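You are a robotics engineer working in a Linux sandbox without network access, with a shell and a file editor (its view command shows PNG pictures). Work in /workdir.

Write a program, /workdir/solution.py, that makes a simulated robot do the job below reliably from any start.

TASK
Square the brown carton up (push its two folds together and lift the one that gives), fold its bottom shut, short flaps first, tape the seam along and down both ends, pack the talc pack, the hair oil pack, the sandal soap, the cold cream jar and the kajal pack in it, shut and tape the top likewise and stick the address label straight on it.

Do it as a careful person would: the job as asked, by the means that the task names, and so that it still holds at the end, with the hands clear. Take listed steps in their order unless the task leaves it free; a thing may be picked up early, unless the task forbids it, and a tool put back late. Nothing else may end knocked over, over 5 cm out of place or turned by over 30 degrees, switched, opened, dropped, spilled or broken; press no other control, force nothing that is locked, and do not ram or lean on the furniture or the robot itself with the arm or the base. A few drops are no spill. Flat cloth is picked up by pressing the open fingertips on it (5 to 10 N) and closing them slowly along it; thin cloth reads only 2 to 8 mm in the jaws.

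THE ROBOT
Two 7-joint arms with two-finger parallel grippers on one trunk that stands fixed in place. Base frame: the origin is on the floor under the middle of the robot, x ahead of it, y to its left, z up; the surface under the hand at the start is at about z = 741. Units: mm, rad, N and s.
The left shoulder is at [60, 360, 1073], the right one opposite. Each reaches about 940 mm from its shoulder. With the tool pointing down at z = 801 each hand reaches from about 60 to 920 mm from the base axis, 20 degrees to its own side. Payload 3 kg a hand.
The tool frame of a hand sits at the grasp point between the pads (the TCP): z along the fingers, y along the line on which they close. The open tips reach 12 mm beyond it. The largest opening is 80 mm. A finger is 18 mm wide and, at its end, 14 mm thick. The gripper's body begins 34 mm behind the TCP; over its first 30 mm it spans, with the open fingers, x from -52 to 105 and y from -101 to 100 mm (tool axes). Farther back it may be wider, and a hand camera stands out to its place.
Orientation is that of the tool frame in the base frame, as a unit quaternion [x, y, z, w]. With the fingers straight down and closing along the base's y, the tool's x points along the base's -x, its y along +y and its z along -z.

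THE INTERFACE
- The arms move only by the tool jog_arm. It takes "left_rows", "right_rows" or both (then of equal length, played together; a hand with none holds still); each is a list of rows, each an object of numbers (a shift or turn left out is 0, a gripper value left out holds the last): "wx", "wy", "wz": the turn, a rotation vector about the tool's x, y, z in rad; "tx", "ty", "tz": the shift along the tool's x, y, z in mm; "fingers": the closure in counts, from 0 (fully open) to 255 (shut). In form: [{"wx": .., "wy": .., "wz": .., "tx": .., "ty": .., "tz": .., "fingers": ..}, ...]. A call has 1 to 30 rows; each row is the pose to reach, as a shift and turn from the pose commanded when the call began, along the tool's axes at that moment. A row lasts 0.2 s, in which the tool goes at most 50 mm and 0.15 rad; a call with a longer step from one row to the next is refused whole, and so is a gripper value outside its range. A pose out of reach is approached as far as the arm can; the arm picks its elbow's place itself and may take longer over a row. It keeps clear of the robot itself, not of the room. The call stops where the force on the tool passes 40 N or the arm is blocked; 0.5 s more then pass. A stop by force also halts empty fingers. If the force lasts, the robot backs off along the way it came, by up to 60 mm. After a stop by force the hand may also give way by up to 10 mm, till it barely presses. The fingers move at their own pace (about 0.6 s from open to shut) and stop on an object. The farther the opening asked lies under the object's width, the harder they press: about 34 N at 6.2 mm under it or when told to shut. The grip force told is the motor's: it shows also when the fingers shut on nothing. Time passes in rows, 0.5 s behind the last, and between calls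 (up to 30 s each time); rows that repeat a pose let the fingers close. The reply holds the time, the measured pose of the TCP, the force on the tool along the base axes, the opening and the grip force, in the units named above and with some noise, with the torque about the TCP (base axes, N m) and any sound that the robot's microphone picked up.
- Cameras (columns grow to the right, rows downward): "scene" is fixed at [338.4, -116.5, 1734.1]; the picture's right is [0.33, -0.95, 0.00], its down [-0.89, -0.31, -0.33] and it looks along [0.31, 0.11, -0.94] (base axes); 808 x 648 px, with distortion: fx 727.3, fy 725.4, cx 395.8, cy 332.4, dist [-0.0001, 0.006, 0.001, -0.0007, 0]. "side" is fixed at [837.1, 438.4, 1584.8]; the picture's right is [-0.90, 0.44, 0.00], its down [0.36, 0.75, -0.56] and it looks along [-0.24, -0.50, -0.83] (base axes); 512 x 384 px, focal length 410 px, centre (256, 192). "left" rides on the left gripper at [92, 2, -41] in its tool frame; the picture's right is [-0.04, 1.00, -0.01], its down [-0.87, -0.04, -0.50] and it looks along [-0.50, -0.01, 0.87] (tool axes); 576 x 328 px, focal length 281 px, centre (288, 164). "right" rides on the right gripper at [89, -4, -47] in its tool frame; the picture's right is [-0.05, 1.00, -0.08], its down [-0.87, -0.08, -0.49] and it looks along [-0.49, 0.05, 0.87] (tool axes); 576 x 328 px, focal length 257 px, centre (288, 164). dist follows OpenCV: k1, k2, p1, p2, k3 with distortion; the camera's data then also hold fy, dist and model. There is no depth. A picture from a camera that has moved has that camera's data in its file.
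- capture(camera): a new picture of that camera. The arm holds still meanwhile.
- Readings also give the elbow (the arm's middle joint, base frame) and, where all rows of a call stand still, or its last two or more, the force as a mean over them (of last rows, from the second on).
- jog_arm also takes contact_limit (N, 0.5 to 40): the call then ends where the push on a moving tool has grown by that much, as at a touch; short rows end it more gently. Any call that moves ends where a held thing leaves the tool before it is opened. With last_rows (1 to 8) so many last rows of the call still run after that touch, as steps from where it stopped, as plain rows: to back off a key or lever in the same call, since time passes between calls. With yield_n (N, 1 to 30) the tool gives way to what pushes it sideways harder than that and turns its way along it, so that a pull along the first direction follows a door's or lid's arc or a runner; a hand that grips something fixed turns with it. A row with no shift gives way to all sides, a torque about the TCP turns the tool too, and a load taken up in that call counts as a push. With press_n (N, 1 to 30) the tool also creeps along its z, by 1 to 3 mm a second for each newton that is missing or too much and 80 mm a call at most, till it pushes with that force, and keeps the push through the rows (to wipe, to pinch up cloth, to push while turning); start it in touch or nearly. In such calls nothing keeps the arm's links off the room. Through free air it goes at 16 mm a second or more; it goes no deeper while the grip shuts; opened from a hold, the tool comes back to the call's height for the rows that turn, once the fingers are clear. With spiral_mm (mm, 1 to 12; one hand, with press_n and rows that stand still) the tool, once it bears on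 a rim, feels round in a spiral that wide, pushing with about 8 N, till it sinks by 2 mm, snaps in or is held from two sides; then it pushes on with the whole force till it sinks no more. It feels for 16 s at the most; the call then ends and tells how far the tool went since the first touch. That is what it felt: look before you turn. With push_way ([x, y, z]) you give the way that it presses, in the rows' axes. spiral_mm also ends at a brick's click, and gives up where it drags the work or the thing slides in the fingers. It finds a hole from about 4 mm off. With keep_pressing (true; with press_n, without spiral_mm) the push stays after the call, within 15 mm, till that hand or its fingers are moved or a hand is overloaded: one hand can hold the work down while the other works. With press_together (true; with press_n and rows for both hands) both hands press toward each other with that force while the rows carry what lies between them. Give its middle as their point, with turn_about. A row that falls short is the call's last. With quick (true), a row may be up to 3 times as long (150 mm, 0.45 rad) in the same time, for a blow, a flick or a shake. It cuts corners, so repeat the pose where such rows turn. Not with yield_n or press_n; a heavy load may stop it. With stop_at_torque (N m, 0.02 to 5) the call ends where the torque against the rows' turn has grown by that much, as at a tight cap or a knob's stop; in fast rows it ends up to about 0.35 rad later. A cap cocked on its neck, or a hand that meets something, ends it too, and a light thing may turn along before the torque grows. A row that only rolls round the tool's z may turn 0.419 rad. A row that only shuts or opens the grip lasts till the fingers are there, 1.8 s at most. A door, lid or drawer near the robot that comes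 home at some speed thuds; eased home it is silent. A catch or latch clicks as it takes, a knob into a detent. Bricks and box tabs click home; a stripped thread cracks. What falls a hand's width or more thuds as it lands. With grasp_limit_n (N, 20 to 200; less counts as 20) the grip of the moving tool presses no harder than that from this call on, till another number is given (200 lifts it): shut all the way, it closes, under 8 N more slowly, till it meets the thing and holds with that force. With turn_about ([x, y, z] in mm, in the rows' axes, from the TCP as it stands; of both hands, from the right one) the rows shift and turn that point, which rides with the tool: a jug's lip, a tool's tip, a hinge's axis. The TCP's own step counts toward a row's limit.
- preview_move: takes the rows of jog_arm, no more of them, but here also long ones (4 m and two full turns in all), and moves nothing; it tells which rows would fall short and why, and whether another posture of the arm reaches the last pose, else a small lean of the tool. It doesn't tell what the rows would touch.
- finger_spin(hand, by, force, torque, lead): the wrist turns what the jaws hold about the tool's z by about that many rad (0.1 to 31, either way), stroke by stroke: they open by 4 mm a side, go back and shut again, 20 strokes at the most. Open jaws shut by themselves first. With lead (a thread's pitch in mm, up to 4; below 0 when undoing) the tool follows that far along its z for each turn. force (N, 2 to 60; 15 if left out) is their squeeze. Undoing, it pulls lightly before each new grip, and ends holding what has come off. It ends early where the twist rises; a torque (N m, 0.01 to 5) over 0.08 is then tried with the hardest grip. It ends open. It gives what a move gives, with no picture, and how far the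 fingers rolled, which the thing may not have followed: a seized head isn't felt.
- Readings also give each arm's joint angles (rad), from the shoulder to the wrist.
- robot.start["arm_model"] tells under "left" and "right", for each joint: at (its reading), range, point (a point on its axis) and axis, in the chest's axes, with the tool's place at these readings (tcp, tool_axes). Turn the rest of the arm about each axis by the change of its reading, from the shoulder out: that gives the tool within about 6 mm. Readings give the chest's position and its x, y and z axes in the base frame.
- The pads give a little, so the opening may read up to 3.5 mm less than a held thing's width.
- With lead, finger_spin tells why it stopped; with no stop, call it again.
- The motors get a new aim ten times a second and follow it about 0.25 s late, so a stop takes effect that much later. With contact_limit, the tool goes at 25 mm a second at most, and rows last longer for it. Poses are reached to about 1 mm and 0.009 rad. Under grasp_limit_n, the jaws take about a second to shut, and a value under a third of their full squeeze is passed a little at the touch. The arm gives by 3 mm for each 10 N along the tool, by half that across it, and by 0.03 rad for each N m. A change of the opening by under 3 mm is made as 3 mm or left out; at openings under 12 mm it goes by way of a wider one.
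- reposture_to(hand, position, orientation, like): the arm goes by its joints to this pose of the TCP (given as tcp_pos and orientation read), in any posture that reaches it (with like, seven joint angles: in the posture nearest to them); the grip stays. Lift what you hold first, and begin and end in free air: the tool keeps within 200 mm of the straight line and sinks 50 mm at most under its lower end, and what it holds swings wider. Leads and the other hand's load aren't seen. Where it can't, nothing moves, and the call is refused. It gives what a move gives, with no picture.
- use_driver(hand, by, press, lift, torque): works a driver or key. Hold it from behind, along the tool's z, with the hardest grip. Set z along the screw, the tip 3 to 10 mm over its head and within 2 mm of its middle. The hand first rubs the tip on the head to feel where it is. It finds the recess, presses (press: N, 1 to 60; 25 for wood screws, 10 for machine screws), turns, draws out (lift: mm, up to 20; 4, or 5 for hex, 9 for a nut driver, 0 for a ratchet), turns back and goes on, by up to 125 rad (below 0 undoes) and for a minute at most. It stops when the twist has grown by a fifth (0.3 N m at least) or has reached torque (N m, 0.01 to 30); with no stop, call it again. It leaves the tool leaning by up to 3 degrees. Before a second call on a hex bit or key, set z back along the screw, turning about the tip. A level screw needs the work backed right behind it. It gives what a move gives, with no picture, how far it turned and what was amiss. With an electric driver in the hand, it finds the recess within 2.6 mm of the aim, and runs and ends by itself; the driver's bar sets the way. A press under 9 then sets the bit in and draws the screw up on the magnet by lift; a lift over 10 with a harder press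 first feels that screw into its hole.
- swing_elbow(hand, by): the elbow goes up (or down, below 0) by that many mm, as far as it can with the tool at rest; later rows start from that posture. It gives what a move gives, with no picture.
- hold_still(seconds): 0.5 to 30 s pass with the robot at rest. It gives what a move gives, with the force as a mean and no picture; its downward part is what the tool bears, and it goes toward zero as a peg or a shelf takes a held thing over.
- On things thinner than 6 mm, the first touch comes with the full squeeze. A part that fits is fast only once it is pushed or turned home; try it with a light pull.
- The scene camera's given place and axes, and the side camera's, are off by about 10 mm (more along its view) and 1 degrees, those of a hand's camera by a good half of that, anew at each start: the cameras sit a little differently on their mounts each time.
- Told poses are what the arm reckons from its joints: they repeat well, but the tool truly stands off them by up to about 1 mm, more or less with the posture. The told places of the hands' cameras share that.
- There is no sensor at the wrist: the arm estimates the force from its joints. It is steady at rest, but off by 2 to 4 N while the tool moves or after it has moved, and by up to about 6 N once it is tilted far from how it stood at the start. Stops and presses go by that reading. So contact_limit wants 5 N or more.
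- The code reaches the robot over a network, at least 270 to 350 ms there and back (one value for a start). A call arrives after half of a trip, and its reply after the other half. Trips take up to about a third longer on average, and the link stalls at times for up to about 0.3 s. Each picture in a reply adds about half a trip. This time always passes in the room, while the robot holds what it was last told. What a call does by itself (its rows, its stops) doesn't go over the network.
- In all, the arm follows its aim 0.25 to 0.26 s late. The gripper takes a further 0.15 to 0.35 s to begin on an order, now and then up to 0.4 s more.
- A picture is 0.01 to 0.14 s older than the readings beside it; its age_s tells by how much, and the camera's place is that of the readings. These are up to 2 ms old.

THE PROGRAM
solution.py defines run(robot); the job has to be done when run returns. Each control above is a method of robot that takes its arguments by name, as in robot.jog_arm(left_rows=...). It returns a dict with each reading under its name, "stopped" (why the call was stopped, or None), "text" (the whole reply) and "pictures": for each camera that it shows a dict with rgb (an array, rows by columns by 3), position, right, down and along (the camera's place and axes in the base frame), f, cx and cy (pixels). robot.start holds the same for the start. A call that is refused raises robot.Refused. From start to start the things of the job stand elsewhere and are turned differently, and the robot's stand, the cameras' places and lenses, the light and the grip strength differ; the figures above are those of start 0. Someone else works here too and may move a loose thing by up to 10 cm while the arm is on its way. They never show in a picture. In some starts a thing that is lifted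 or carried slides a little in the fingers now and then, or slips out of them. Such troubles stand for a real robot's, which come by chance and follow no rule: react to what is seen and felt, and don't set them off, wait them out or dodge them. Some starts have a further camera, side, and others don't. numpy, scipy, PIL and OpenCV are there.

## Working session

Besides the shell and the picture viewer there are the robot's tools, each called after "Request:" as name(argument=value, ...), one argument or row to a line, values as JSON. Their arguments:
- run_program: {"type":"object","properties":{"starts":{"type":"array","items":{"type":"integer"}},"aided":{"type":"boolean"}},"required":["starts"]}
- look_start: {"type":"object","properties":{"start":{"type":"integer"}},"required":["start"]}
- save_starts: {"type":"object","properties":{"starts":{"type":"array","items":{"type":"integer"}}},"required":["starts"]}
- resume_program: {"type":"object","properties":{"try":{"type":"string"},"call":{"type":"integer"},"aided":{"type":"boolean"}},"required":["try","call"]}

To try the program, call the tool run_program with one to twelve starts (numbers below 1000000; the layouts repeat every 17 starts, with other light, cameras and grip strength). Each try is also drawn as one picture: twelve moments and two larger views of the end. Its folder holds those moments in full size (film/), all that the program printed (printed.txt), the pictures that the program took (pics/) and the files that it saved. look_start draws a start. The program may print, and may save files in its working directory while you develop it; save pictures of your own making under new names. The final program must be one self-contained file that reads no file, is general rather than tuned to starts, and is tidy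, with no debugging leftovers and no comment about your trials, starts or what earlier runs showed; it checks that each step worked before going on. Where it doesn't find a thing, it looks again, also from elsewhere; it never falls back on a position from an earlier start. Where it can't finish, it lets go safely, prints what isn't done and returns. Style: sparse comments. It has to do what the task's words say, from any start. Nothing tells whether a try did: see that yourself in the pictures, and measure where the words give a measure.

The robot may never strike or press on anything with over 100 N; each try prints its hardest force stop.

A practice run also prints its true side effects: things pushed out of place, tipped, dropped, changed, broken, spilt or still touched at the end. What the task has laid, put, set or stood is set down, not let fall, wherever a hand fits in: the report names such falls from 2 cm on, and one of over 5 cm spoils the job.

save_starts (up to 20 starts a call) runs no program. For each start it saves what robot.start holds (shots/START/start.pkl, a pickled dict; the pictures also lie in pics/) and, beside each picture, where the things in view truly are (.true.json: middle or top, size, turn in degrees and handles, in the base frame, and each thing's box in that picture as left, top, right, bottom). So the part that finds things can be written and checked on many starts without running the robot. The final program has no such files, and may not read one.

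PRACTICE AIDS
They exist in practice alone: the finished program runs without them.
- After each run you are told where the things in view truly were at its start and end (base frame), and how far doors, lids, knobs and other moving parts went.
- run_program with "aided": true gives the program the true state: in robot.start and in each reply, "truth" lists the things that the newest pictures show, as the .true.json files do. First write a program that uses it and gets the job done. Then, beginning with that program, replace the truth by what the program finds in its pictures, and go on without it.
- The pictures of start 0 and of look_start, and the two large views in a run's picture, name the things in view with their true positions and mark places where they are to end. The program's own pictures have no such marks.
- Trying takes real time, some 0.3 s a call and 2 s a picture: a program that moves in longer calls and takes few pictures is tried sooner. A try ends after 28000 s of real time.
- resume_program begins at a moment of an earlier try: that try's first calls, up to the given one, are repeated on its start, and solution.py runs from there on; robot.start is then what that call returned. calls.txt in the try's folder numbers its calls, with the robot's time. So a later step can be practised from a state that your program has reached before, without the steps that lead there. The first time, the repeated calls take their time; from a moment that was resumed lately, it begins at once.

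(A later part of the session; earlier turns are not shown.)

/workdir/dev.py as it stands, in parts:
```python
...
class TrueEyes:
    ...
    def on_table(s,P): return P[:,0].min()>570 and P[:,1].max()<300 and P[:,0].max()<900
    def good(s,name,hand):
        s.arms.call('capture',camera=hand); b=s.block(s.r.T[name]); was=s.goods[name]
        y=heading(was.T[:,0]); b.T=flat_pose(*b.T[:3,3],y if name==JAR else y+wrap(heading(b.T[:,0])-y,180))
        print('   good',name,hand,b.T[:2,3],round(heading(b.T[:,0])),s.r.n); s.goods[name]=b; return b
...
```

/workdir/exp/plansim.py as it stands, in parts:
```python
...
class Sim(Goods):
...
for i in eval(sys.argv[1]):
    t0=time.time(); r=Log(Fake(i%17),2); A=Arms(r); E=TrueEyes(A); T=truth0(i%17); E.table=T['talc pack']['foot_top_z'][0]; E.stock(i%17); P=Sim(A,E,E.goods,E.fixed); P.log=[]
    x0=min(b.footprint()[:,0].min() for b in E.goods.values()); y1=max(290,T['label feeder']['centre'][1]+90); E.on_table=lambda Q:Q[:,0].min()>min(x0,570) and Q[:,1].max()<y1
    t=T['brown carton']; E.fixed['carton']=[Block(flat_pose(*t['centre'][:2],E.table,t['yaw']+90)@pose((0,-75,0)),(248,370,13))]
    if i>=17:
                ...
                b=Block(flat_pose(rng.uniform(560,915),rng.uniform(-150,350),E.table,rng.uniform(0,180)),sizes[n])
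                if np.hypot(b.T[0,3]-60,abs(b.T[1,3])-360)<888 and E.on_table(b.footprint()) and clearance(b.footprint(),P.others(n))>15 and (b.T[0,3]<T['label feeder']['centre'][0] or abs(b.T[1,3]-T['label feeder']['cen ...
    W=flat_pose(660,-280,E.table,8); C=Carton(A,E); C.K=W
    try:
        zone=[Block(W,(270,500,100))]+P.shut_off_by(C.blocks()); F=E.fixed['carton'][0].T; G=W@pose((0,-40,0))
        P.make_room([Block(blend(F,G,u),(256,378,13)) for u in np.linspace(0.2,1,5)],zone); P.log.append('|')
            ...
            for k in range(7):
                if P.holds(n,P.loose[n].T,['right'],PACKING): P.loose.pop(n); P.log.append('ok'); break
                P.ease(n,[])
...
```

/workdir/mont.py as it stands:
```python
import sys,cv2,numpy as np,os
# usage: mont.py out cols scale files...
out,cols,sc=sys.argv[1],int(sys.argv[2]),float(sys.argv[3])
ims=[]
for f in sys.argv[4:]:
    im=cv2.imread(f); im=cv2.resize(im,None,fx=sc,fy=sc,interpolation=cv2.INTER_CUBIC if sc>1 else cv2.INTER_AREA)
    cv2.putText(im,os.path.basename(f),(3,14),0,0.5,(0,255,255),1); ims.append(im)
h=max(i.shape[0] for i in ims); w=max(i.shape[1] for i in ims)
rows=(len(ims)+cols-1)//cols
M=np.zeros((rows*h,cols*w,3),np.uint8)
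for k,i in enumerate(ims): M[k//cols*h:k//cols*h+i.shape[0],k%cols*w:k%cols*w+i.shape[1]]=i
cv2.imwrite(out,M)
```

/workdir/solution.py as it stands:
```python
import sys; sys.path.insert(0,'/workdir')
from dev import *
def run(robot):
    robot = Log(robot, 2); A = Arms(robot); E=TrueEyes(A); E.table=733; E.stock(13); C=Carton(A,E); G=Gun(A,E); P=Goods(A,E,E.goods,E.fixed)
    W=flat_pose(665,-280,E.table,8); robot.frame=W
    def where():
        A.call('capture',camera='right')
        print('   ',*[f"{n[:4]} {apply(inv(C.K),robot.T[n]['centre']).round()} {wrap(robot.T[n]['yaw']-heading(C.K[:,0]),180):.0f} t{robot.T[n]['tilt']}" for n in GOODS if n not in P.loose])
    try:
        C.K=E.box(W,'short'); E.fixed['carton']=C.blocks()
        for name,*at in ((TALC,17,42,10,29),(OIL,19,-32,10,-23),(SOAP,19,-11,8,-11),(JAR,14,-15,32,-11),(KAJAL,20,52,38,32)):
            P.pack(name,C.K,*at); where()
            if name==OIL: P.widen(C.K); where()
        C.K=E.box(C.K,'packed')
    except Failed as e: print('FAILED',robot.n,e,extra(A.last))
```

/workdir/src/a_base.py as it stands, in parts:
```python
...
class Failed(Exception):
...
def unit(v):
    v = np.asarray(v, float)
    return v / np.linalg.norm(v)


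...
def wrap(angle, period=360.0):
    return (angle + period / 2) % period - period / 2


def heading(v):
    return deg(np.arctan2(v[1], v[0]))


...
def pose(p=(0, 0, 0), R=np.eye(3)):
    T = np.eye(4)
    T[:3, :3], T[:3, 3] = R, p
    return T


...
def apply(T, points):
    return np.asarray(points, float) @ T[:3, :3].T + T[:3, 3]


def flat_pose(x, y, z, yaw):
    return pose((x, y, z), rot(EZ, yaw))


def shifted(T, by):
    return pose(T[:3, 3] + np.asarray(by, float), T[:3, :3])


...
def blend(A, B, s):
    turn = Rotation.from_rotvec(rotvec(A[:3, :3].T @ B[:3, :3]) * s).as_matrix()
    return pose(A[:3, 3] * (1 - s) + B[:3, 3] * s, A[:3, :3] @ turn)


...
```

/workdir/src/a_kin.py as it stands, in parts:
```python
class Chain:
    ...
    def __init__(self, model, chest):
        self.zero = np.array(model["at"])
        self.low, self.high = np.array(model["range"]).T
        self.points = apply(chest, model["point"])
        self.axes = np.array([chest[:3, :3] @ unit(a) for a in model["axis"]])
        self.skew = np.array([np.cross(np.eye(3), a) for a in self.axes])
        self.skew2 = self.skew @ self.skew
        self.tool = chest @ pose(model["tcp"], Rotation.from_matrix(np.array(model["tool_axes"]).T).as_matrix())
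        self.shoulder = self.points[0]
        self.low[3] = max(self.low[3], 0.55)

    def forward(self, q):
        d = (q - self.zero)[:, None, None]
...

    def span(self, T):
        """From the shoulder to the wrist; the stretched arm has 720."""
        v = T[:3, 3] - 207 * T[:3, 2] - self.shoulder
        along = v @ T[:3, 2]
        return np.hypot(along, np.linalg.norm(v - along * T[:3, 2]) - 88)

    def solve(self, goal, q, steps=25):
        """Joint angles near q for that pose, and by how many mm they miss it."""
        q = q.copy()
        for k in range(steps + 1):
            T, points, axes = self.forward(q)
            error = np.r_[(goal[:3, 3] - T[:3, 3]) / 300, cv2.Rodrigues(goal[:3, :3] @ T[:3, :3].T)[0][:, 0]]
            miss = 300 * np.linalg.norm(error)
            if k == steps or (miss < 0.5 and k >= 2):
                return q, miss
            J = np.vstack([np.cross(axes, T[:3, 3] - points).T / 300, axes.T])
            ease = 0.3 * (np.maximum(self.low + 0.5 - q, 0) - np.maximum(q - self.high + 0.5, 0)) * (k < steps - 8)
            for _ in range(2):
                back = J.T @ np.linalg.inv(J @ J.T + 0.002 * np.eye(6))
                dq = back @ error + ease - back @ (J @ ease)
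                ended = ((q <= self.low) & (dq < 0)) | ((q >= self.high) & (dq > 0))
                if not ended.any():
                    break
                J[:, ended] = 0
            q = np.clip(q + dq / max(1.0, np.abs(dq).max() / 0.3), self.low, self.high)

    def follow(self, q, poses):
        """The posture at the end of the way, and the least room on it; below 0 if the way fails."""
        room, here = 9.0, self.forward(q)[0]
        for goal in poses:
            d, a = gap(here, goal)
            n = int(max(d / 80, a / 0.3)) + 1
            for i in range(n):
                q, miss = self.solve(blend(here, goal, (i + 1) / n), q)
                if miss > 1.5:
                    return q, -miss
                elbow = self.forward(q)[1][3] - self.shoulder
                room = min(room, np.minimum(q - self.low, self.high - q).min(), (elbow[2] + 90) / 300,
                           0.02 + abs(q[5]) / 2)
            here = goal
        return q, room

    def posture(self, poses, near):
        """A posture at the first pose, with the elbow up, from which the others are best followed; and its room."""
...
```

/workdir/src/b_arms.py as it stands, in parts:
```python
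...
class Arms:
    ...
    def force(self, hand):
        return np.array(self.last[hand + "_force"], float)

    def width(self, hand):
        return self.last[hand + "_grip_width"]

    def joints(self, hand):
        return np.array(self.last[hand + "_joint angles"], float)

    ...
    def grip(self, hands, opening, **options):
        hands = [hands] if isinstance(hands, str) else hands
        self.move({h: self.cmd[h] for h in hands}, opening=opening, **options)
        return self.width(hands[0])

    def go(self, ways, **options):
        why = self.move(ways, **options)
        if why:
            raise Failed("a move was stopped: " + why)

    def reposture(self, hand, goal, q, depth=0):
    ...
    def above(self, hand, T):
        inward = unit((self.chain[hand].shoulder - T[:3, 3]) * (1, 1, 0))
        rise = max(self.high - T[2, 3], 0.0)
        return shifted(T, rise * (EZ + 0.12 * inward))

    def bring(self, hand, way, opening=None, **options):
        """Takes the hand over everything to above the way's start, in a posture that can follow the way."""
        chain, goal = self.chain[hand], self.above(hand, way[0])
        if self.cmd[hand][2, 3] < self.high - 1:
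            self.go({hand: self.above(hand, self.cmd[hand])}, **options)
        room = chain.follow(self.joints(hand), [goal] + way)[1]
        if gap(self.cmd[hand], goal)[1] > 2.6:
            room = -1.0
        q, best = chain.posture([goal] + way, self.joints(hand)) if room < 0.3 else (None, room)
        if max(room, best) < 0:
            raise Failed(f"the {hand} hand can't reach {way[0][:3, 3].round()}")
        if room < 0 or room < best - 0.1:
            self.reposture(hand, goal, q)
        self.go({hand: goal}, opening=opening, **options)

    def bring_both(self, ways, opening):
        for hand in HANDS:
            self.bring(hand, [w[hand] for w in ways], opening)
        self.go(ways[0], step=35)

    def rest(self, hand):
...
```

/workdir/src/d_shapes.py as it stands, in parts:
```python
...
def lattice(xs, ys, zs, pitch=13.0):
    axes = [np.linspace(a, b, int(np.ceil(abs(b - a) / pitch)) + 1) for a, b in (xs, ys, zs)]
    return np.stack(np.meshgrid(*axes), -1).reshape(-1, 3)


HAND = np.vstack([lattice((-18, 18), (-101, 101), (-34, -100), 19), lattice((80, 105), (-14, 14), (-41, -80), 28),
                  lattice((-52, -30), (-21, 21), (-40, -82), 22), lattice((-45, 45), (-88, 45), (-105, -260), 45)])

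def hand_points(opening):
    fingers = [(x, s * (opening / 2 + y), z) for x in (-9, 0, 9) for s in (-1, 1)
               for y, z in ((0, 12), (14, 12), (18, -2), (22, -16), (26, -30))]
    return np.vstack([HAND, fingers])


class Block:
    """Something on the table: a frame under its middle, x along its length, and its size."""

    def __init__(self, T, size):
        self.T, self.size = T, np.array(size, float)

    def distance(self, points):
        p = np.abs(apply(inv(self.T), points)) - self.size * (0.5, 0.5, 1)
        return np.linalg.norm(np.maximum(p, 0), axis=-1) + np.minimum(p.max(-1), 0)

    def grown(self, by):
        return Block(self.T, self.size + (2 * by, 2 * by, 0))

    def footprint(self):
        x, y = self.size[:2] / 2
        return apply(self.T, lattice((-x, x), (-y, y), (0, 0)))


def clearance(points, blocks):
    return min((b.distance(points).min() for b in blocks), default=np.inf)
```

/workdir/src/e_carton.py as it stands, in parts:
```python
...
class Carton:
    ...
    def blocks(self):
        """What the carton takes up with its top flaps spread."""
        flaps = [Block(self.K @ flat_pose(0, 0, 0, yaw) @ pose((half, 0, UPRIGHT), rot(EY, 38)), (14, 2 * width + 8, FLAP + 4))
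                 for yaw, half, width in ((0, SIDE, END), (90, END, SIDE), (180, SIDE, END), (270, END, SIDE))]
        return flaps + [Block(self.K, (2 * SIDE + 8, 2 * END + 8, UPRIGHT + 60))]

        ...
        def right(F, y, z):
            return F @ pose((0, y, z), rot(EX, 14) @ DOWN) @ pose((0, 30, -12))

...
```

View /workdir/v/m.png

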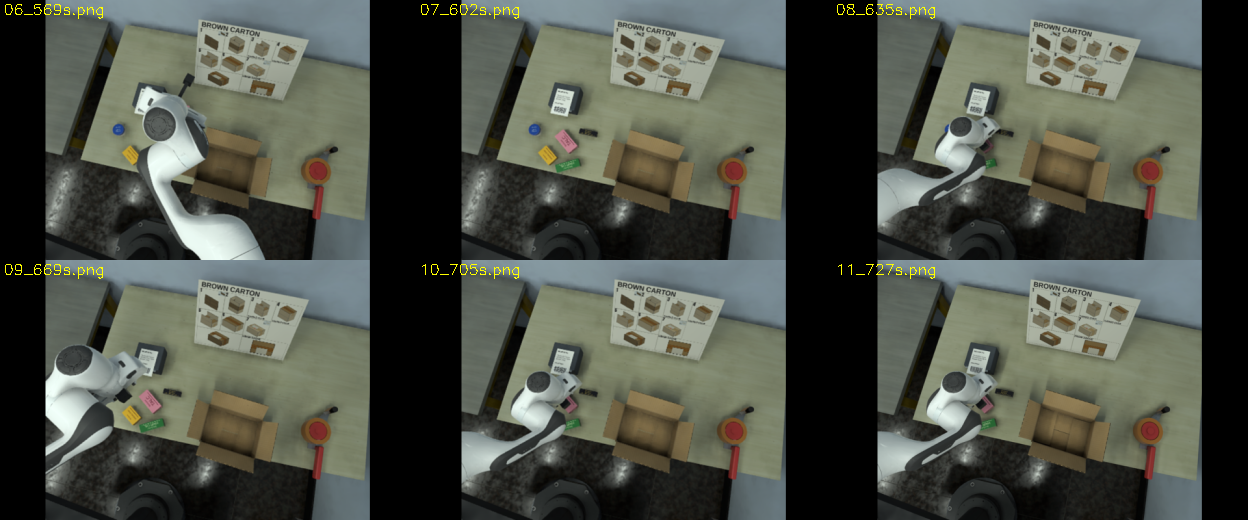

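```bash
cd /workdir && python - <<'EOF'
p='src/a_kin.py'; s=open(p).read()
a=s.index("    def span(self"); b=s.index("    def solve(self")
s=s[:a]+'''    def wrist(self, T):
        back = T[:3, 3] - 207 * T[:3, 2]
        toward = self.shoulder - back
        return back + 88 * unit(toward - toward @ T[:3, 2] * T[:3, 2])

    def span(self, T):
        """From the shoulder to the wrist; the stretched arm has 720."""
        return np.linalg.norm(self.wrist(T) - self.shoulder)

'''+s[b:]
s=s.replace("0.02 + abs(q[5]) / 2","0.15 + abs(q[5]) / 2")
open(p,'w').write(s)
p='src/d_shapes.py'; s=open(p).read()
a=s.index("def hand_points"); b=s.index("class Block")
s=s[:a].rstrip()+'''
FINGER = np.array([(x, y, z) for x in (-9, 0, 9) for y, z in ((0, 12), (14, 12), (18, -2), (22, -16), (26, -30))], float)
WRIST = lattice((-55, 55), (-55, 55), (-60, 0), 37)


def finger(side, opening):
    return (FINGER + opening / 2 * EY) * (1, side, 1)


def outline(chain, T, opening, sides=(1, -1)):
    """Points on a hand and its wrist."""
    return np.vstack([apply(T, np.vstack([HAND] + [finger(s, opening) for s in sides])), chain.wrist(T) + WRIST])


'''+s[b:]
open(p,'w').write(s)
EOF
cat > src/g_goods.py <<'EOF'


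# ---------------------------------------------------------------- the goods

TALC, OIL, SOAP, JAR, KAJAL = GOODS = ("talc pack", "hair oil pack", "sandal soap", "cold cream jar", "kajal pack")
PACKING = [(32, 0)]
SHIFTING = [(0, 0), (16, 0), (32, 0), (44, 0), (0, 13), (0, -13), (24, 13), (24, -13)]
FARTHEST = 880.0


def hold_on(size, yaw, lean, roll=0):
    """The tool in a thing's frame, closing across it and leaning back from the camera's side."""
    height = max(size[2] - 4 - 4 * bool(roll), 17.5 + (size[1] / 2 + 22) * abs(sin(roll)))
    ahead = lean / 5 * (size[0] > 1.2 * size[1])
    return flat_pose(0, 0, 0, yaw) @ pose((ahead, 0, height), rot(EX, roll) @ rot(EY, -lean) @ aim(-EZ, EX))


class Planner:
    """Finds how a hand gets at a good among the other loose and the fixed things."""

    def __init__(self, arms, on_table, loose, fixed):
        self.arms, self.on_table, self.loose, self.fixed = arms, on_table, loose, fixed

    def others(self, name):
        return [b for n, b in self.loose.items() if n != name] + sum(self.fixed.values(), [])

    def holds(self, name, T, hands, slants, slack=0.0):
        """The hands and holds that reach the thing within slack of T and keep clear of all else, the easiest first."""
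        size, others, found = self.loose[name].size, [b.grown(slack) for b in self.others(name)], []
        for hand, (lean, roll), yaw in product(hands, slants, range(0, 360, 20 if name == JAR else 180)):
            chain, tool = self.arms.chain[hand], T @ hold_on(size, yaw, lean, roll)
            if chain.span(tool) < 702 - 1.5 * slack:
                room = clearance(outline(chain, tool, size[1] + 16), others)
                if room >= 3:
                    cost = max(chain.span(tool), 620) / 10 + lean / 10 + abs(roll) / 3 - min(room, 15)
                    found.append((cost, hand, (yaw, lean, roll)))
        return [f[1:] for f in sorted(found)]

    def packing_hold(self, name, T, slack=0.0):
        holds = (hold_on(self.loose[name].size, *how) for _, how in self.holds(name, T, ["right"], PACKING, slack))
        return next((hold for hold in holds if self.arms.reaches("right", [T @ hold], 0.05 + slack / 60)), None)

    def spots(self, name, barred, apart):
        """Free places for the thing, the nearest first."""
        thing, others = self.loose[name], self.others(name)
        places = sorted(product(range(520, 880, 20), range(-100, 400, 20)), key=lambda p: np.hypot(*(p - thing.T[:2, 3])))
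        for (x, y), yaw in product(places, (0,) if name == JAR else (25, 0, 45, -25, -60)):
            spot = Block(flat_pose(x, y, thing.T[2, 3], yaw), thing.size)
            points = spot.footprint()
            if (points[:, 0].max() < FARTHEST and self.on_table(points) and clearance(points, barred) > 12
                    and clearance(points, others) > apart):
                yield spot.T

    def shift(self, name, barred):
        """A hand, its holds and a place; unless it only has to leave the barred room, one that it can be packed from."""
        thing, others = self.loose[name], self.others(name)
        holds = [(hand, hold_on(thing.size, *how), hold_on(thing.size, *how[:2]))
                 for hand, how in self.holds(name, thing.T, HANDS, SHIFTING)[:8]]
        holds = [h for h in holds if self.arms.reaches(h[0], [thing.T @ h[1]])]
        for choosy, apart in product((True, False) if barred else (True,), (30, 12) if holds else ()):
            for spot in self.spots(name, barred, apart):
                if choosy and self.packing_hold(name, spot, 5) is None:
                    continue
                turns = [spot @ flat_pose(0, 0, 0, yaw) for yaw in range(0, 360, 30 if name == JAR else 180)]
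                for (hand, hold, down), T in product(holds, sorted(turns, key=lambda T: gap(T, thing.T)[1])):
                    chain = self.arms.chain[hand]
                    if (chain.span(T @ down) < 685 and clearance(outline(chain, T @ down, thing.size[1] + 16), others) > 7
                            and gap(T, thing.T)[1] < 2.6 and self.arms.reaches(hand, [thing.T @ hold, T @ down])):
                        return hand, hold, down, T
        return None

    def touches(self, name):
        """Hands, poses and openings that put one pad's edge on the thing's top; a bare fingertip's edge has no grip."""
        thing, found = self.loose[name], []
        for roll, yaw, side, lean, within in product((14, 21, 28), range(0, 360, 15), (1, -1), (0, 10, -10), (24, 17, 11)):
            opening = min(40.0, (thing.size[2] - 4) / sin(roll) - 18)
            edge = min(thing.size[:2] / 2 / (np.abs(rot(EZ, yaw * (name != JAR))[:2, 0]) + 1e-6))
            hold = (flat_pose(0, 0, thing.size[2], yaw) @ pose((edge - within, 0, 0), rot(EY, roll) @ aim(-EZ, side * EY))
                    @ pose(R=rot(EY, lean)) @ pose((8 * np.sign(lean), side * opening / 2, -12)))
            for hand, chain in self.arms.chain.items():
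                if chain.span(thing.T @ hold) < 704:
                    rest = outline(chain, thing.T @ hold, opening, [side])
                    room = min(clearance(rest, self.others(name) + [thing]), rest[:, 2].min() - thing.T[2, 3])
                    if room > 3:
                        found.append((roll / 4 + abs(lean) / 4 - within / 2 - min(room, 8), yaw, hand, hold, opening))
        return [f[1:] for f in sorted(found, key=lambda f: f[0])]

    def draw(self, name):
        """A touch, and a place that it draws the thing to and where that can be gripped."""
        thing, others, touches = self.loose[name], self.others(name), self.touches(name)
        near, far = min(clearance(thing.footprint(), others), 9) - 1, max(thing.footprint()[:, 0].max(), FARTHEST)
        for grips in ((["right"], PACKING), (HANDS, SHIFTING[:3]), (HANDS, SHIFTING)):
            for distance, course in product(range(20, 170, 15), range(0, 360, 15)):
                way = [shifted(thing.T, d * rot(EZ, course)[:, 0]) for d in np.linspace(0, distance, 6)]
                swept = [Block(T, thing.size).footprint() for T in way]
                if (swept[-1][:, 0].max() > far or clearance(np.vstack(swept), others) < near
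                        or not self.on_table(way[-1][None, :3, 3]) or not self.holds(name, way[-1], *grips, 9)):
                    continue
                for yaw, hand, hold, opening in touches:
                    if (abs(wrap(heading(thing.T[:, 0]) + yaw - course)) < 50
                            and all(clearance(outline(self.arms.chain[hand], T @ hold, opening), others) > 3 for T in way)
                            and self.arms.reaches(hand, [way[0] @ hold, way[-1] @ hold])):
                        return hand, hold, opening, way[-1]
        return None


class Goods:
    def __init__(self, arms, eyes):
        self.arms, self.eyes, self.loose = arms, eyes, eyes.goods
        self.plan = Planner(arms, eyes.on_table, eyes.goods, eyes.fixed)

    def hover(self, name, hand, hold, then, opening):
        """Looks at the thing from just before that hold; False if it isn't where it was."""
        arms, was = self.arms, self.loose[name]
        arms.rest(HANDS[hand == "left"])
        before = was.T @ pose((0, 0, 60)) @ hold @ pose((0, 0, -60))
        arms.bring(hand, [before, was.T @ hold] + then, opening)
        arms.go({hand: before})
        moved, turned = gap(was.T, self.eyes.good(name, hand).T)
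        return moved < 8 and turned < 0.15

    def pick(self, name, hand, hold, then):
        arms = self.arms
        if not self.hover(name, hand, hold, then, self.loose[name].size[1] + 16):
            return False
        thing = self.loose[name]
        arms.go({hand: shifted(thing.T @ hold, 45 * EZ)}, step=25)
        if not arms.move({hand: thing.T @ hold}, step=5, contact_limit=8):
            if abs(arms.grip(hand, 0, grasp_limit_n=20) - thing.size[1] + 1) < 6:
                arms.move({hand: shifted(thing.T @ hold, 12 * EZ)}, step=3, holding=True)
                if arms.width(hand) > 10:
                    return True
        arms.grip(hand, thing.size[1] + 16)
        return False

    def shift(self, name, hand, hold, down, spot):
        arms = self.arms
        if self.pick(name, hand, hold, [spot @ down]):
            thing = self.loose[name]
            for height in range(12, 220, 14):
                way = [shifted(blend(thing.T, spot, s), height * EZ) for s in np.linspace(0, 1, 16)]
                swept = [outline(arms.chain[hand], T @ H, thing.size[1]) for T in way for H in (hold, down)]
                if clearance(np.vstack(swept + [Block(T, thing.size).footprint() for T in way]), self.plan.others(name)) > 10:
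                    break
            arms.go({hand: [way[0] @ hold, way[-1] @ down, shifted(spot @ down, 14 * EZ)]}, step=20, turn=0.09)
            arms.move({hand: spot @ down}, step=3, contact_limit=7)
            arms.grip(hand, thing.size[1] + 16)
            arms.go({hand: shifted(spot @ down, 60 * EZ)}, step=20)
            self.loose[name] = Block(spot, thing.size)

    def draw(self, name, hand, hold, opening, spot):
        arms = self.arms
        if self.hover(name, hand, hold, [spot @ hold], opening):
            thing = self.loose[name]
            arms.go({hand: shifted(thing.T @ hold, 30 * EZ)}, step=20)
            arms.move({hand: shifted(thing.T @ hold, -5 * EZ)}, step=2, contact_limit=5)
            arms.move({hand: shifted(arms.cmd[hand], spot[:3, 3] - thing.T[:3, 3])}, step=5, press_n=6,
                      push_way=(-arms.cmd[hand][2, :3]).tolist()); print('   drawn to', spot[:2, 3])
            arms.go({hand: shifted(arms.cmd[hand], 60 * EZ) @ pose((0, 0, -60))}, step=20)
            self.loose[name] = Block(spot, thing.size)
            self.eyes.good(name, hand)

    def move(self, name, barred):
        plan = self.plan.shift(name, barred)
        if plan:
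            self.shift(name, *plan)
        elif not self.plan.holds(name, self.loose[name].T, HANDS, SHIFTING[:1], 9):
            plan = self.plan.draw(name)
            if plan:
                self.draw(name, *plan)
        return bool(plan)

    def ease(self, name, barred):
        """One step toward having the thing where it is wanted: moves it, or else a neighbour."""
        thing = self.loose[name]
        if self.move(name, barred):
            return
        around = Block(pose(thing.T[:3, 3] - 50 * EX), (300, 230, 100))
        for other in sorted(set(self.loose) - {name}, key=lambda n: gap(self.loose[n].T, thing.T)[0]):
            if clearance(self.loose[other].footprint(), [around]) < 0 and self.move(other, barred + [around]):
                return
        raise Failed(f"no hand gets at the {name}")

    def make_room(self, zone, barred):
        for _ in range(14):
            inside = [n for n, b in self.loose.items() if clearance(b.footprint(), zone) < 0]
            if not inside:
                return
            self.ease(max(inside, key=lambda n: bool(self.plan.holds(n, self.loose[n].T, HANDS, SHIFTING))), zone + barred)
        raise Failed("the goods can't be moved off the place for the carton")

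    def pack(self, name, K, x, y, base, roll):
        """Lays the thing across the carton; the hand rolls so that it reaches toward an end."""
        arms = self.arms

        def inside(size):
            middle = base + max(size[2] / 2 + 9, (size[2] * cos(roll) + size[1] * abs(sin(roll))) / 2 + 3)
            return K @ pose((x, y, middle), rot(EX, roll)) @ pose((0, 0, -size[2] / 2)) @ hold_on(size, 0, *PACKING[0])

        for _ in range(9):
            hold = self.plan.packing_hold(name, self.loose[name].T)
            if hold is None:
                self.ease(name, [])
            elif self.pick(name, "right", hold, []):
                thing = self.loose.pop(name)
                goal = inside(thing.size)
                arms.bring("right", [goal], step=22, turn=0.09)
                arms.go({"right": [shifted(goal, 190 * EZ), shifted(goal, 70 * EZ)]}, step=22)
                why = arms.move({"right": goal}, step=5, contact_limit=9); print('   placed', name, why, gap(arms.cmd['right'], goal)[0], arms.force('right'), arms.joints('right'))
                arms.grip("right", arms.width("right") + 9)
                arms.go({"right": shifted(arms.cmd["right"], 14 * K[:3, :3] @ rot(EX, roll)[:, 2])}, step=4)
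                arms.go({"right": shifted(arms.cmd["right"], 170 * EZ)}, step=20)
                return thing
        raise Failed(f"the {name} can't be picked up")

    def widen(self, K):
        """Opens the fingers between the packs, to make a bed for the next."""
        arms = self.arms
        low = K @ pose((18, -7, 44), rot(EX, -10) @ rot(EY, -32) @ aim(-EZ, EX))
        arms.go({"right": shifted(low, 70 * EZ)}, step=25, opening=0)
        why = arms.move({"right": low}, step=5, contact_limit=9); print('   widen', why)
        arms.grip("right", 70)
        arms.grip("right", 55)
        arms.go({"right": shifted(low, 180 * EZ)}, step=20)
EOF
python - <<'EOF'
p='/workdir/src/b_arms.py'; s=open(p).read()
s=s.replace('''    def bring(self''','''    def reaches(self, hand, way, room=0.05):
        return self.chain[hand].posture([self.above(hand, way[0])] + way, self.joints(hand))[1] > room

    def bring(self''',1)
open(p,'w').write(s)
p='/workdir/exp/plansim.py'; s=open(p).read()
s=s.replace("P=Sim(A,E,E.goods,E.fixed); P.log=[]","pass").replace("    t=T['brown carton']","    P=Sim(A,E); P.log=[]; t=T['brown carton']").replace("P.others","P.plan.others").replace("+P.shut_off_by(C.blocks())","").replace("P.holds(n,P.loose[n].T,['right'],PACKING)","P.plan.packing_hold(n,P.loose[n].T) is not None")
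open(p,'w').write(s)
p='/workdir/solution.py'; s=open(p).read()
s=s.replace("Goods(A,E,E.goods,E.fixed)","Goods(A,E)").replace("((TALC,17,42,10,29),(OIL,19,-32,10,-23),(SOAP,19,-11,8,-11),(JAR,14,-15,32,-11),(KAJAL,20,52,38,32))","((TALC,11,42,10,29),(OIL,12,-32,10,-23),(SOAP,13,-11,8,-11),(JAR,14,-15,32,-11),(KAJAL,14,52,38,32))")
open(p,'w').write(s)
EOF
export OMP_NUM_THREADS=1 OPENBLAS_NUM_THREADS=1; (python exp/plansim.py 'range(9)' & python exp/plansim.py 'range(9,17)' >/tmp/o2; wait; cat /tmp/o2) | cut -c1-220
```

```text
0 | || ok Dl:oil>794,-13(t14) ok ok ok ok 1s
1 | Sl:sandal>700,40 || Dl:oil>787,-26(t14) Sr:oil>620,-40 Sl:sandal>700,80 FAIL no hand gets at the talc pack 7s [906. -96.]-91 [620. -40.]-135 [700.  80.]-155 [642. 178.]56 [582.  21.]-159 [856. 133.]-91
2 | || Dl:talc>854,145(t14) Sl:talc>780,80 ok ok Sl:sandal>560,300 ok Sl:cream>560,320 ok Dl:kajal>590,205(t14) ok 3s
3 | Sl:kajal>580,0 || Sl:sandal>680,220 Dl:talc>790,12(t30) Sl:talc>760,60 ok Sl:oil>680,100 ok ok ok ok 10s
4 | || Dl:talc>830,139(t28) Sl:talc>800,20 ok ok ok Sl:cream>640,260 ok ok 2s
5 | || Dl:talc>796,46(t14) ok Sl:oil>700,160 ok ok Sl:cream>540,340 ok ok 2s
6 | Sr:talc>620,20 || ok ok ok ok FAIL no hand gets at the kajal pack 2s [853. -47.]43 [883. 108.]-79
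7 | || Sl:talc>760,-40 ok ok Sl:sandal>620,260 ok Sl:cream>720,180 ok ok 6s
8 | Sl:talc>680,20 Sl:oil>580,240 || ok ok ok ok Sl:kajal>760,-40 ok 2s
9 Sr:cream>680,100 | Sl:talc>640,180 || ok ok Dl:sandal>788,-15(t30) Sl:sandal>740,-20 ok ok Sl:kajal>700,180 ok 3s
10 | Sl:oil>740,40 Sr:sandal>840,-80 || ok ok Dl:sandal>752,8(t21) ok ok Dl:kajal>743,61(t23) ok 3s
11 | || ok ok Sl:sandal>740,80 ok Sl:cream>720,180 ok Dl:kajal>748,80(t17) ok 2s
12 | || Sl:talc>660,240 ok ok Dl:sandal>776,39(t23) ok Dl:cream>768,302(t17) Sl:cream>680,220 ok Sl:kajal>740,140 ok 3s
13 | Sl:oil>600,20 Sl:kajal>700,100 || Dl:talc>736,-1(t21) ok ok ok ok ok 2s
14 | Sl:oil>640,240 Dl:sandal>746,-10(t14) Sr:sandal>680,20 || Sl:sandal>760,240 Dl:talc>716,-22(t28) Sl:talc>680,-40 ok ok Sl:sandal>640,240 ok ok Dl:kajal>617,196(t14) ok 8s
15 Sr:kajal>620,160 | Sr:oil>720,20 || Sl:oil>640,220 Dl:talc>761,7(t21) Sl:talc>740,20 ok ok Sl:sandal>640,240 ok ok ok 6s
16 | || Sl:talc>760,-40 ok ok ok ok ok 1s
```

Request:
resume_program(
  try="059_start13",
  call=222,
  aided=true,
)

```text
start 13: the program ran to its end; ended at 576 s after 18 calls; force stops 0; side effects: none; picture: runs/061_start13/film.png
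truly, at the start (base frame, mm): brown carton middle [754.0, -189.0, 735.0], turned -78.0 degrees; talc pack middle [846.0, -1.0, 747.0], turned -8.0 degrees; brown carton inside top [713.0, -198.0, 811.0], turned -78.0 degrees; hair oil pack middle [584.0, 14.0, 750.0], turned 125.0 degrees; sandal soap middle [597.0, 115.0, 746.0], turned 62.0 degrees; cold cream jar middle [683.0, 210.0, 751.0], turned -65.0 degrees; kajal pack middle [746.0, -17.0, 742.0], turned -84.0 degrees; address label middle [827.0, 122.0, 808.0], turned -84.0 degrees; brown carton front bottom flap middle [670.0, -207.0, 735.0], turned to 0.0 degrees (shut 90.0, open 0.0); brown carton left bottom flap middle [666.0, -172.0, 741.0], turned to 0.0 degrees (shut 90.0, open 0.0); brown carton back bottom flap middle [701.0, -353.0, 744.0], turned to 0.0 degrees (shut 90.0, open 0.0); brown carton right bottom flap middle [712.0, -387.0, 737.0], turned to -0.0 degrees (shut 90.0, open 0.0); label feeder middle [853.0, 125.0, 770.0], turned -84.0 degrees; brown carton left wall middle [747.0, -155.0, 741.0], turned to 2.0 degrees (shut 90.0, open 0.0); brown carton back wall middle [785.0, -336.0, 744.0], turned to 178.0 degrees (shut 90.0, open 0.0); brown carton left top flap middle [828.0, -138.0, 741.0], turned to 0.0 degrees (shut 90.0, open 0.0)
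truly, at the end (base frame, mm): brown carton middle [745.0, -276.0, 783.0], turned -88.0 degrees; talc pack middle [846.0, -1.0, 747.0], turned -8.0 degrees; brown carton inside top [668.0, -279.0, 741.0], turned -88.0 degrees; hair oil pack middle [584.0, 14.0, 750.0], turned 125.0 degrees; sandal soap middle [597.0, 115.0, 746.0], turned 62.0 degrees; cold cream jar middle [683.0, 210.0, 751.0], turned -65.0 degrees; kajal pack middle [781.0, 239.0, 742.0], turned -25.0 degrees; address label middle [827.0, 122.0, 808.0], turned -84.0 degrees; label feeder middle [853.0, 125.0, 770.0], turned -84.0 degrees; brown carton back top flap middle [568.0, -290.0, 861.0], turned to -38.1 degrees (shut 90.0, open 0.0); brown carton right top flap middle [675.0, -417.0, 858.0], turned to -36.5 degrees (shut 90.0, open 0.0); brown carton right wall middle [673.0, -394.0, 783.0], turned to 87.4 degrees (shut 90.0, open 0.0); brown carton back wall middle [592.0, -289.0, 783.0], turned to 92.6 degrees (shut 90.0, open 0.0); brown carton left top flap middle [661.0, -147.0, 857.0], turned to -37.4 degrees (shut 90.0, open 0.0); brown carton right bottom flap middle [670.0, -356.0, 738.0], turned to 89.8 degrees (shut 90.0, open 0.0); brown carton left wall middle [663.0, -170.0, 783.0], turned to 87.4 degrees (shut 90.0, open 0.0)
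truly, parts that move: brown carton front bottom flap turns from 90 (shut) to 0 (open) degrees: 0 at the start, 0 to 90.1 on the way, 90.1 at the end; brown carton left bottom flap turns from 90 (shut) to 0 (open) degrees: 0 at the start, 0 to 89.8 on the way, 89.8 at the end; brown carton back bottom flap turns from 90 (shut) to 0 (open) degrees: 0 at the start, 0 to 90.1 on the way, 90.1 at the end; brown carton right bottom flap turns from 90 (shut) to 0 (open) degrees: -0 at the start, -0 to 89.8 on the way, 89.8 at the end; brown carton left wall turns from 90 (shut) to 0 (open) degrees: 2 at the start, 2 to 87.4 on the way, 87.4 at the end; brown carton back wall turns from 90 (shut) to 0 (open) degrees: 178 at the start, 92.6 to 178 on the way, 92.6 at the end; brown carton left top flap turns from 90 (shut) to 0 (open) degrees: 0 at the start, -37.4 to 0 on the way, -37.4 at the end; brown carton right top flap turns from 90 (shut) to 0 (open) degrees: -36.5 at the start, -36.5 to -36.5 on the way, -36.5 at the end
short [1] L [-1.9 -0.5  0. ] R [1.2 0.  1.4] a=87 [ 668 -282  783] yaw92 xz0 zz90 bt-38 ft-38 lt-37 rb90 rt-36
     off [ 2.9 -2.7] -5.6
   good kajal pack left [746. -17.] -84 9
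FAILED 18 a move was stopped: out of reach left hand out of reach, approached as far as the arm can: row 3 (row 3: joint 7 at its end (1 is at the shoulder); short by 15.0 mm and 0.0 rad)
```

```bash
cd /workdir && python - <<'EOF'
p='src/g_goods.py'; s=open(p).read()
s=s.replace('''        self.arms, self.on_table, self.loose, self.fixed = arms, on_table, loose, fixed
''','''        self.arms, self.on_table, self.loose, self.fixed = arms, on_table, loose, fixed
        self.later = self

    def foresee(self, carton):
        """Plans with the carton as it will stand, and returns room round the goods that it would shut off."""
        self.later, room = Planner(self.arms, self.on_table, self.loose, {**self.fixed, "carton": carton}), []
        for name, thing in self.loose.items():
            alone = Planner(self.arms, self.on_table, {name: thing}, self.later.fixed)
            beyond = np.linalg.norm((thing.T[:3, 3] - self.arms.chain["left"].shoulder)[:2]) > 872 and thing.T[1, 3] < 70
            if beyond and not alone.holds(name, thing.T, HANDS, SHIFTING, 9):
                room.append(Block(pose(thing.T[:3, 3] - 80 * EY), (120, 200, 100)))
        return room
''').replace("if choosy and self.packing_hold(","if choosy and self.later.packing_hold(")
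open(p,'w').write(s)
p='src/a_kin.py'; s=open(p).read()
s=s.replace("        self.low[3] = max(self.low[3], 0.55)\n","        self.low[3] = max(self.low[3], 0.55)\n        self.wary = np.array([0.1, 0.1, 0.1, 0, 0.1, 0.1, 0.2])\n").replace("np.minimum(q - self.low, self.high - q).min()","(np.minimum(q - self.low, self.high - q) - self.wary).min()")
s=s.replace("room = min(room, (np","room = min(room, max(0, (np").replace("- self.wary).min(),","- self.wary).min()),")
open(p,'w').write(s)
p='exp/plansim.py'; s=open(p).read()
s=s.replace("zone=[Block(W,(270,500,100))]","zone=[Block(W,(270,500,100))]+P.plan.foresee(C.blocks())").replace("y1=max(290,","y1=max(310,").replace("min(x0,570)","min(x0,555)")
open(p,'w').write(s)
p='src/b_arms.py'; s=open(p).read()
s=s.replace('''        if self.cmd[hand][2, 3] < self.high - 1:
            self.go({hand: self.above(hand, self.cmd[hand])}, **options)
''','''        if self.cmd[hand][2, 3] < self.high - 1:
            why = self.move({hand: self.above(hand, self.cmd[hand])}, **options)
            if why and (why != "out of reach" or self.cmd[hand][2, 3] < self.high - 200):
                raise Failed("a move was stopped: " + why)
''').replace('''        if room < 0 or room < best - 0.1:
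            self.reposture(hand, goal, q)
        self.go({hand: goal}, opening=opening, **options)
''','''        if room < 0 or room < best - 0.1:
            self.reposture(hand, goal, q)
        why = self.move({hand: goal}, opening=opening, **options)
        if why == "out of reach":
            self.reposture(hand, goal, chain.posture([goal] + way, self.joints(hand))[0])
            why = self.move({hand: goal}, opening=opening, **options)
        if why:
            raise Failed("a move was stopped: " + why)
''')
open(p,'w').write(s)
EOF
export OMP_NUM_THREADS=1 OPENBLAS_NUM_THREADS=1; (python exp/plansim.py '[1,3,6,9,10,14,15,*range(17,40)]' & python exp/plansim.py 'range(40,70)' >/tmp/o2; wait; cat /tmp/o2) | cut -c1-260
```

```text
1 | Sl:sandal>700,40 Dr:talc>829,-75(t23) Dr:talc>804,-100(t14) Sr:talc>600,100 || ok Dl:oil>787,-26(t14) Sl:oil>760,-60 ok ok ok ok 6s
3 | Sl:kajal>580,0 Dr:talc>760,-43(t28) Dl:sandal>770,77(t17) Sl:talc>660,220 || ok Sl:oil>660,140 ok ok ok ok 22s
6 | Sl:talc>620,260 Sr:kajal>620,20 || ok ok ok ok ok 2s
9 Sr:cream>660,100 | Sl:talc>620,180 Dr:sandal>788,-15(t21) Sr:sandal>760,40 || ok ok ok ok Sl:kajal>700,180 ok 4s
10 | Sl:oil>740,40 Sr:sandal>600,160 Sl:oil>620,260 Dl:kajal>822,-8(t23) Sr:kajal>740,40 || ok ok ok ok ok 4s
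14 | Sl:oil>620,220 Dr:talc>850,-99(t14) Dr:talc>850,-79(t17) Dr:talc>850,-99(t17) Dr:talc>850,-79(t17) Dr:talc>850,-99(t17) Dr:talc>850,-79(t17) Dr:talc>850,-99(t17) Dr:talc>850,-79(t17) Dr:talc>850,-99(t17) Dr:talc>850,-79(t17) Dr:talc>850,-99(t17) Dr:talc>8
15 Sr:kajal>620,160 | Sr:oil>720,20 || Sl:oil>620,220 Dl:talc>761,7(t21) Sl:talc>740,20 ok ok Sl:sandal>640,240 ok ok ok 6s
18 | Sl:oil>600,20 || Sl:talc>720,-60 ok ok ok Sl:cream>760,0 Sl:cream>760,0 Sl:cream>760,0 Sl:cream>760,0 Sl:cream>760,0 Sl:cream>760,0 Sl:cream>760,0 LOOP cold cream jar ok 6s [760.   0.]150 [856. 133.]-91
27 | Sr:talc>720,40 FAIL no hand gets at the kajal pack 2s [720.  40.]0 [686. 227.]48 [592.  82.]53 [822. 277.]6 [ 906. -146.]117 [842. 165.]-75
46 | Dl:talc>751,54(t14) Sl:sandal>620,60 FAIL no hand gets at the kajal pack 7s [751.  54.]90 [607. 189.]111 [620.  60.]25 [685. 221.]122 [878.  50.]160 [893. 224.]-87
54 | Sl:cream>780,40 Sl:cream>600,200 Sl:talc>600,100 FAIL no hand gets at the kajal pack 4s [600. 100.]45 [697. 262.]170 [640.  15.]150 [600. 200.]120 [888.  60.]144 [877. 178.]-93
```

Request:
resume_program(
  try="059_start13",
  call=222,
  aided=true,
)

```text
start 13: the program ran to its end; ended at 844 s after 136 calls; force stops 0; side effects: none; picture: runs/062_start13/film.png
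truly, at the start (base frame, mm): brown carton middle [754.0, -189.0, 735.0], turned -78.0 degrees; talc pack middle [846.0, -1.0, 747.0], turned -8.0 degrees; brown carton inside top [713.0, -198.0, 811.0], turned -78.0 degrees; hair oil pack middle [584.0, 14.0, 750.0], turned 125.0 degrees; sandal soap middle [597.0, 115.0, 746.0], turned 62.0 degrees; cold cream jar middle [683.0, 210.0, 751.0], turned -65.0 degrees; kajal pack middle [746.0, -17.0, 742.0], turned -84.0 degrees; address label middle [827.0, 122.0, 808.0], turned -84.0 degrees; brown carton front bottom flap middle [670.0, -207.0, 735.0], turned to 0.0 degrees (shut 90.0, open 0.0); brown carton left bottom flap middle [666.0, -172.0, 741.0], turned to 0.0 degrees (shut 90.0, open 0.0); brown carton back bottom flap middle [701.0, -353.0, 744.0], turned to 0.0 degrees (shut 90.0, open 0.0); brown carton right bottom flap middle [712.0, -387.0, 737.0], turned to -0.0 degrees (shut 90.0, open 0.0); label feeder middle [853.0, 125.0, 770.0], turned -84.0 degrees; brown carton left wall middle [747.0, -155.0, 741.0], turned to 2.0 degrees (shut 90.0, open 0.0); brown carton back wall middle [785.0, -336.0, 744.0], turned to 178.0 degrees (shut 90.0, open 0.0); brown carton left top flap middle [828.0, -138.0, 741.0], turned to 0.0 degrees (shut 90.0, open 0.0)
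truly, at the end (base frame, mm): brown carton middle [747.0, -256.0, 783.0], turned -84.0 degrees; talc pack middle [664.0, -222.0, 754.0], turned 9.0 degrees; brown carton inside top [671.0, -265.0, 741.0], turned -84.0 degrees; hair oil pack middle [680.0, -327.0, 757.0], turned -177.0 degrees; sandal soap middle [683.0, -277.0, 760.0], turned 2.0 degrees; cold cream jar middle [710.0, -305.0, 797.0], turned -107.0 degrees; kajal pack middle [680.0, -224.0, 778.0], turned 5.0 degrees; address label middle [827.0, 122.0, 808.0], turned -84.0 degrees; brown carton front top flap middle [770.0, -254.0, 861.0], turned to -37.4 degrees (shut 90.0, open 0.0); brown carton left top flap middle [655.0, -134.0, 857.0], turned to -37.1 degrees (shut 90.0, open 0.0); brown carton back top flap middle [572.0, -283.0, 861.0], turned to -38.1 degrees (shut 90.0, open 0.0); brown carton right top flap middle [687.0, -401.0, 858.0], turned to -36.3 degrees (shut 90.0, open 0.0); brown carton left wall middle [658.0, -157.0, 783.0], turned to 87.4 degrees (shut 90.0, open 0.0); brown carton back wall middle [595.0, -280.0, 783.0], turned to 92.6 degrees (shut 90.0, open 0.0); brown carton right wall middle [684.0, -379.0, 783.0], turned to 87.4 degrees (shut 90.0, open 0.0); brown carton left bottom flap middle [664.0, -195.0, 738.0], turned to 89.7 degrees (shut 90.0, open 0.0)
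truly, parts that move: brown carton front bottom flap turns from 90 (shut) to 0 (open) degrees: 0 at the start, 0 to 90.1 on the way, 90 at the end; brown carton left bottom flap turns from 90 (shut) to 0 (open) degrees: 0 at the start, 0 to 89.8 on the way, 89.7 at the end; brown carton back bottom flap turns from 90 (shut) to 0 (open) degrees: 0 at the start, 0 to 90.1 on the way, 90 at the end; brown carton right bottom flap turns from 90 (shut) to 0 (open) degrees: -0 at the start, -0 to 89.8 on the way, 89.7 at the end; brown carton left wall turns from 90 (shut) to 0 (open) degrees: 2 at the start, 2 to 87.4 on the way, 87.4 at the end; brown carton back wall turns from 90 (shut) to 0 (open) degrees: 178 at the start, 92.6 to 178 on the way, 92.6 at the end; brown carton left top flap turns from 90 (shut) to 0 (open) degrees: 0 at the start, -37.4 to 0 on the way, -37.1 at the end; brown carton right top flap turns from 90 (shut) to 0 (open) degrees: -36.5 at the start, -36.5 to -36.3 on the way, -36.3 at the end
short [1] L [-1.9 -0.5  0. ] R [1.2 0.  1.4] a=87 [ 668 -282  783] yaw92 xz0 zz90 bt-38 ft-38 lt-37 rb90 rt-36
     off [ 2.9 -2.7] -5.6
   good kajal pack left [746. -17.] -84 9
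   good talc pack left [846.  -1.] -8 22
   drawn to [736.  -1.]
   good talc pack left [740.   0.] -7 27
   good talc pack right [740.   0.] -7 33
   placed talc pack stopped in row 10 (right hand): the force on the tool changed by as much as was asked; the commanded pose now lies on the row's line, as far along as the tool got 35.07351670019273 [1.7 0.3 3.1] [-0.6  0.8  0.6  2.1 -0.6 -0.3 -2.6]
    talc [ 7. 46. 21.] 6 t7
   good hair oil pack right [584.  14.] 125 50
   placed hair oil pack None 0.0 [-2.7  3.2  4.4] [-0.4  0.7  0.6  2.  -1.9  0.6 -1.7]
    talc [-0. 41. 21.] 5 t7 hair [ 11. -37.  24.] 1 t0
   widen stopped in row 14 (right hand): the force on the tool changed by as much as was asked; the commanded pose now lies on the row's line, as far along as the tool got
    talc [-2. 60. 21.] 7 t0 hair [ 10. -43.  24.] 2 t0
   good sandal soap right [597. 115.] 62 72
   placed sandal soap stopped in row 13 (right hand): the force on the tool changed by as much as was asked; the commanded pose now lies on the row's line, as far along as the tool got 18.257383107767964 [-0.7  2.4  0.9] [-0.5  0.8  0.5  2.  -1.9  0.4 -1.6]
    talc [-2. 60. 21.] 7 t0 hair [ 10. -45.  24.] 1 t0 sand [14.  2. 27.] -0 t90
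   good cold cream jar right [683. 210.] -65 89
   placed cold cream jar stopped in row 13 (right hand): the force on the tool changed by as much as was asked; the commanded pose now lies on the row's line, as far along as the tool got 14.558169226848726 [-2.4  2.9  2.3] [-0.5  0.7  0.6  2.  -1.8  0.4 -1.7]
    talc [-2. 60. 21.] 7 t0 hair [ 10. -45.  24.] 1 t0 sand [14.  2. 27.] -0 t90 cold [ 14. -24.  65.] 80 t18
   good kajal pack left [780. 240.] -25 108
   good kajal pack right [701. 180.] 25 123
   placed kajal pack stopped in row 11 (right hand): the force on the tool changed by as much as was asked; the commanded pose now lies on the row's line, as far along as the tool got 25.717320776140284 [-1.7 -0.3  3.7] [-0.7  0.9  0.8  2.2 -0.1 -0.3 -3.2]
    talc [-2. 60. 21.] 7 t0 hair [ 10. -45.  24.] 1 t0 sand [15.  5. 27.] -0 t90 cold [ 41. -25.  64.] 71 t16 kaja [14. 58. 45.] 3 t0
packed [136] L [ 0.1  0.5 -0.7] R [-1.1  0.4  3.3] a=87 [ 671 -268  783] yaw96 xz-0 zz90 bt-38 ft-37 lb90 lt-37 rt-36
     off [ 3.4 14. ] 4.1
```

```bash
cd /workdir && ls runs/062_start13/pics | grep png | tr '\n' ' '; grep -n capture runs/062_start13/calls.txt | tail -17 | cut -d' ' -f1 | tr '\n' ' '; python - <<'EOF'
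import glob,subprocess
f=sorted(glob.glob('/workdir/runs/062_start13/pics/*right.png'))
print(len(f))
subprocess.run(['python','mont.py','v/m.png','3','0.8',*f[-11:]])
EOF
```

```text
275_scene.png 276_scene.png 284_left.png 298_left.png 304_left.png 310_right.png 323_right.png 328_right.png 341_right.png 347_right.png 351_right.png 365_right.png 369_right.png 382_right.png 390_left.png 405_right.png 418_right.png 419_scene.png 223:223 231:231 244:244 249:249 255:255 267:267 272:272 284:284 290:290 294:294 307:307 311:311 323:323 330:330 345:345 357:357 358:358 11
```

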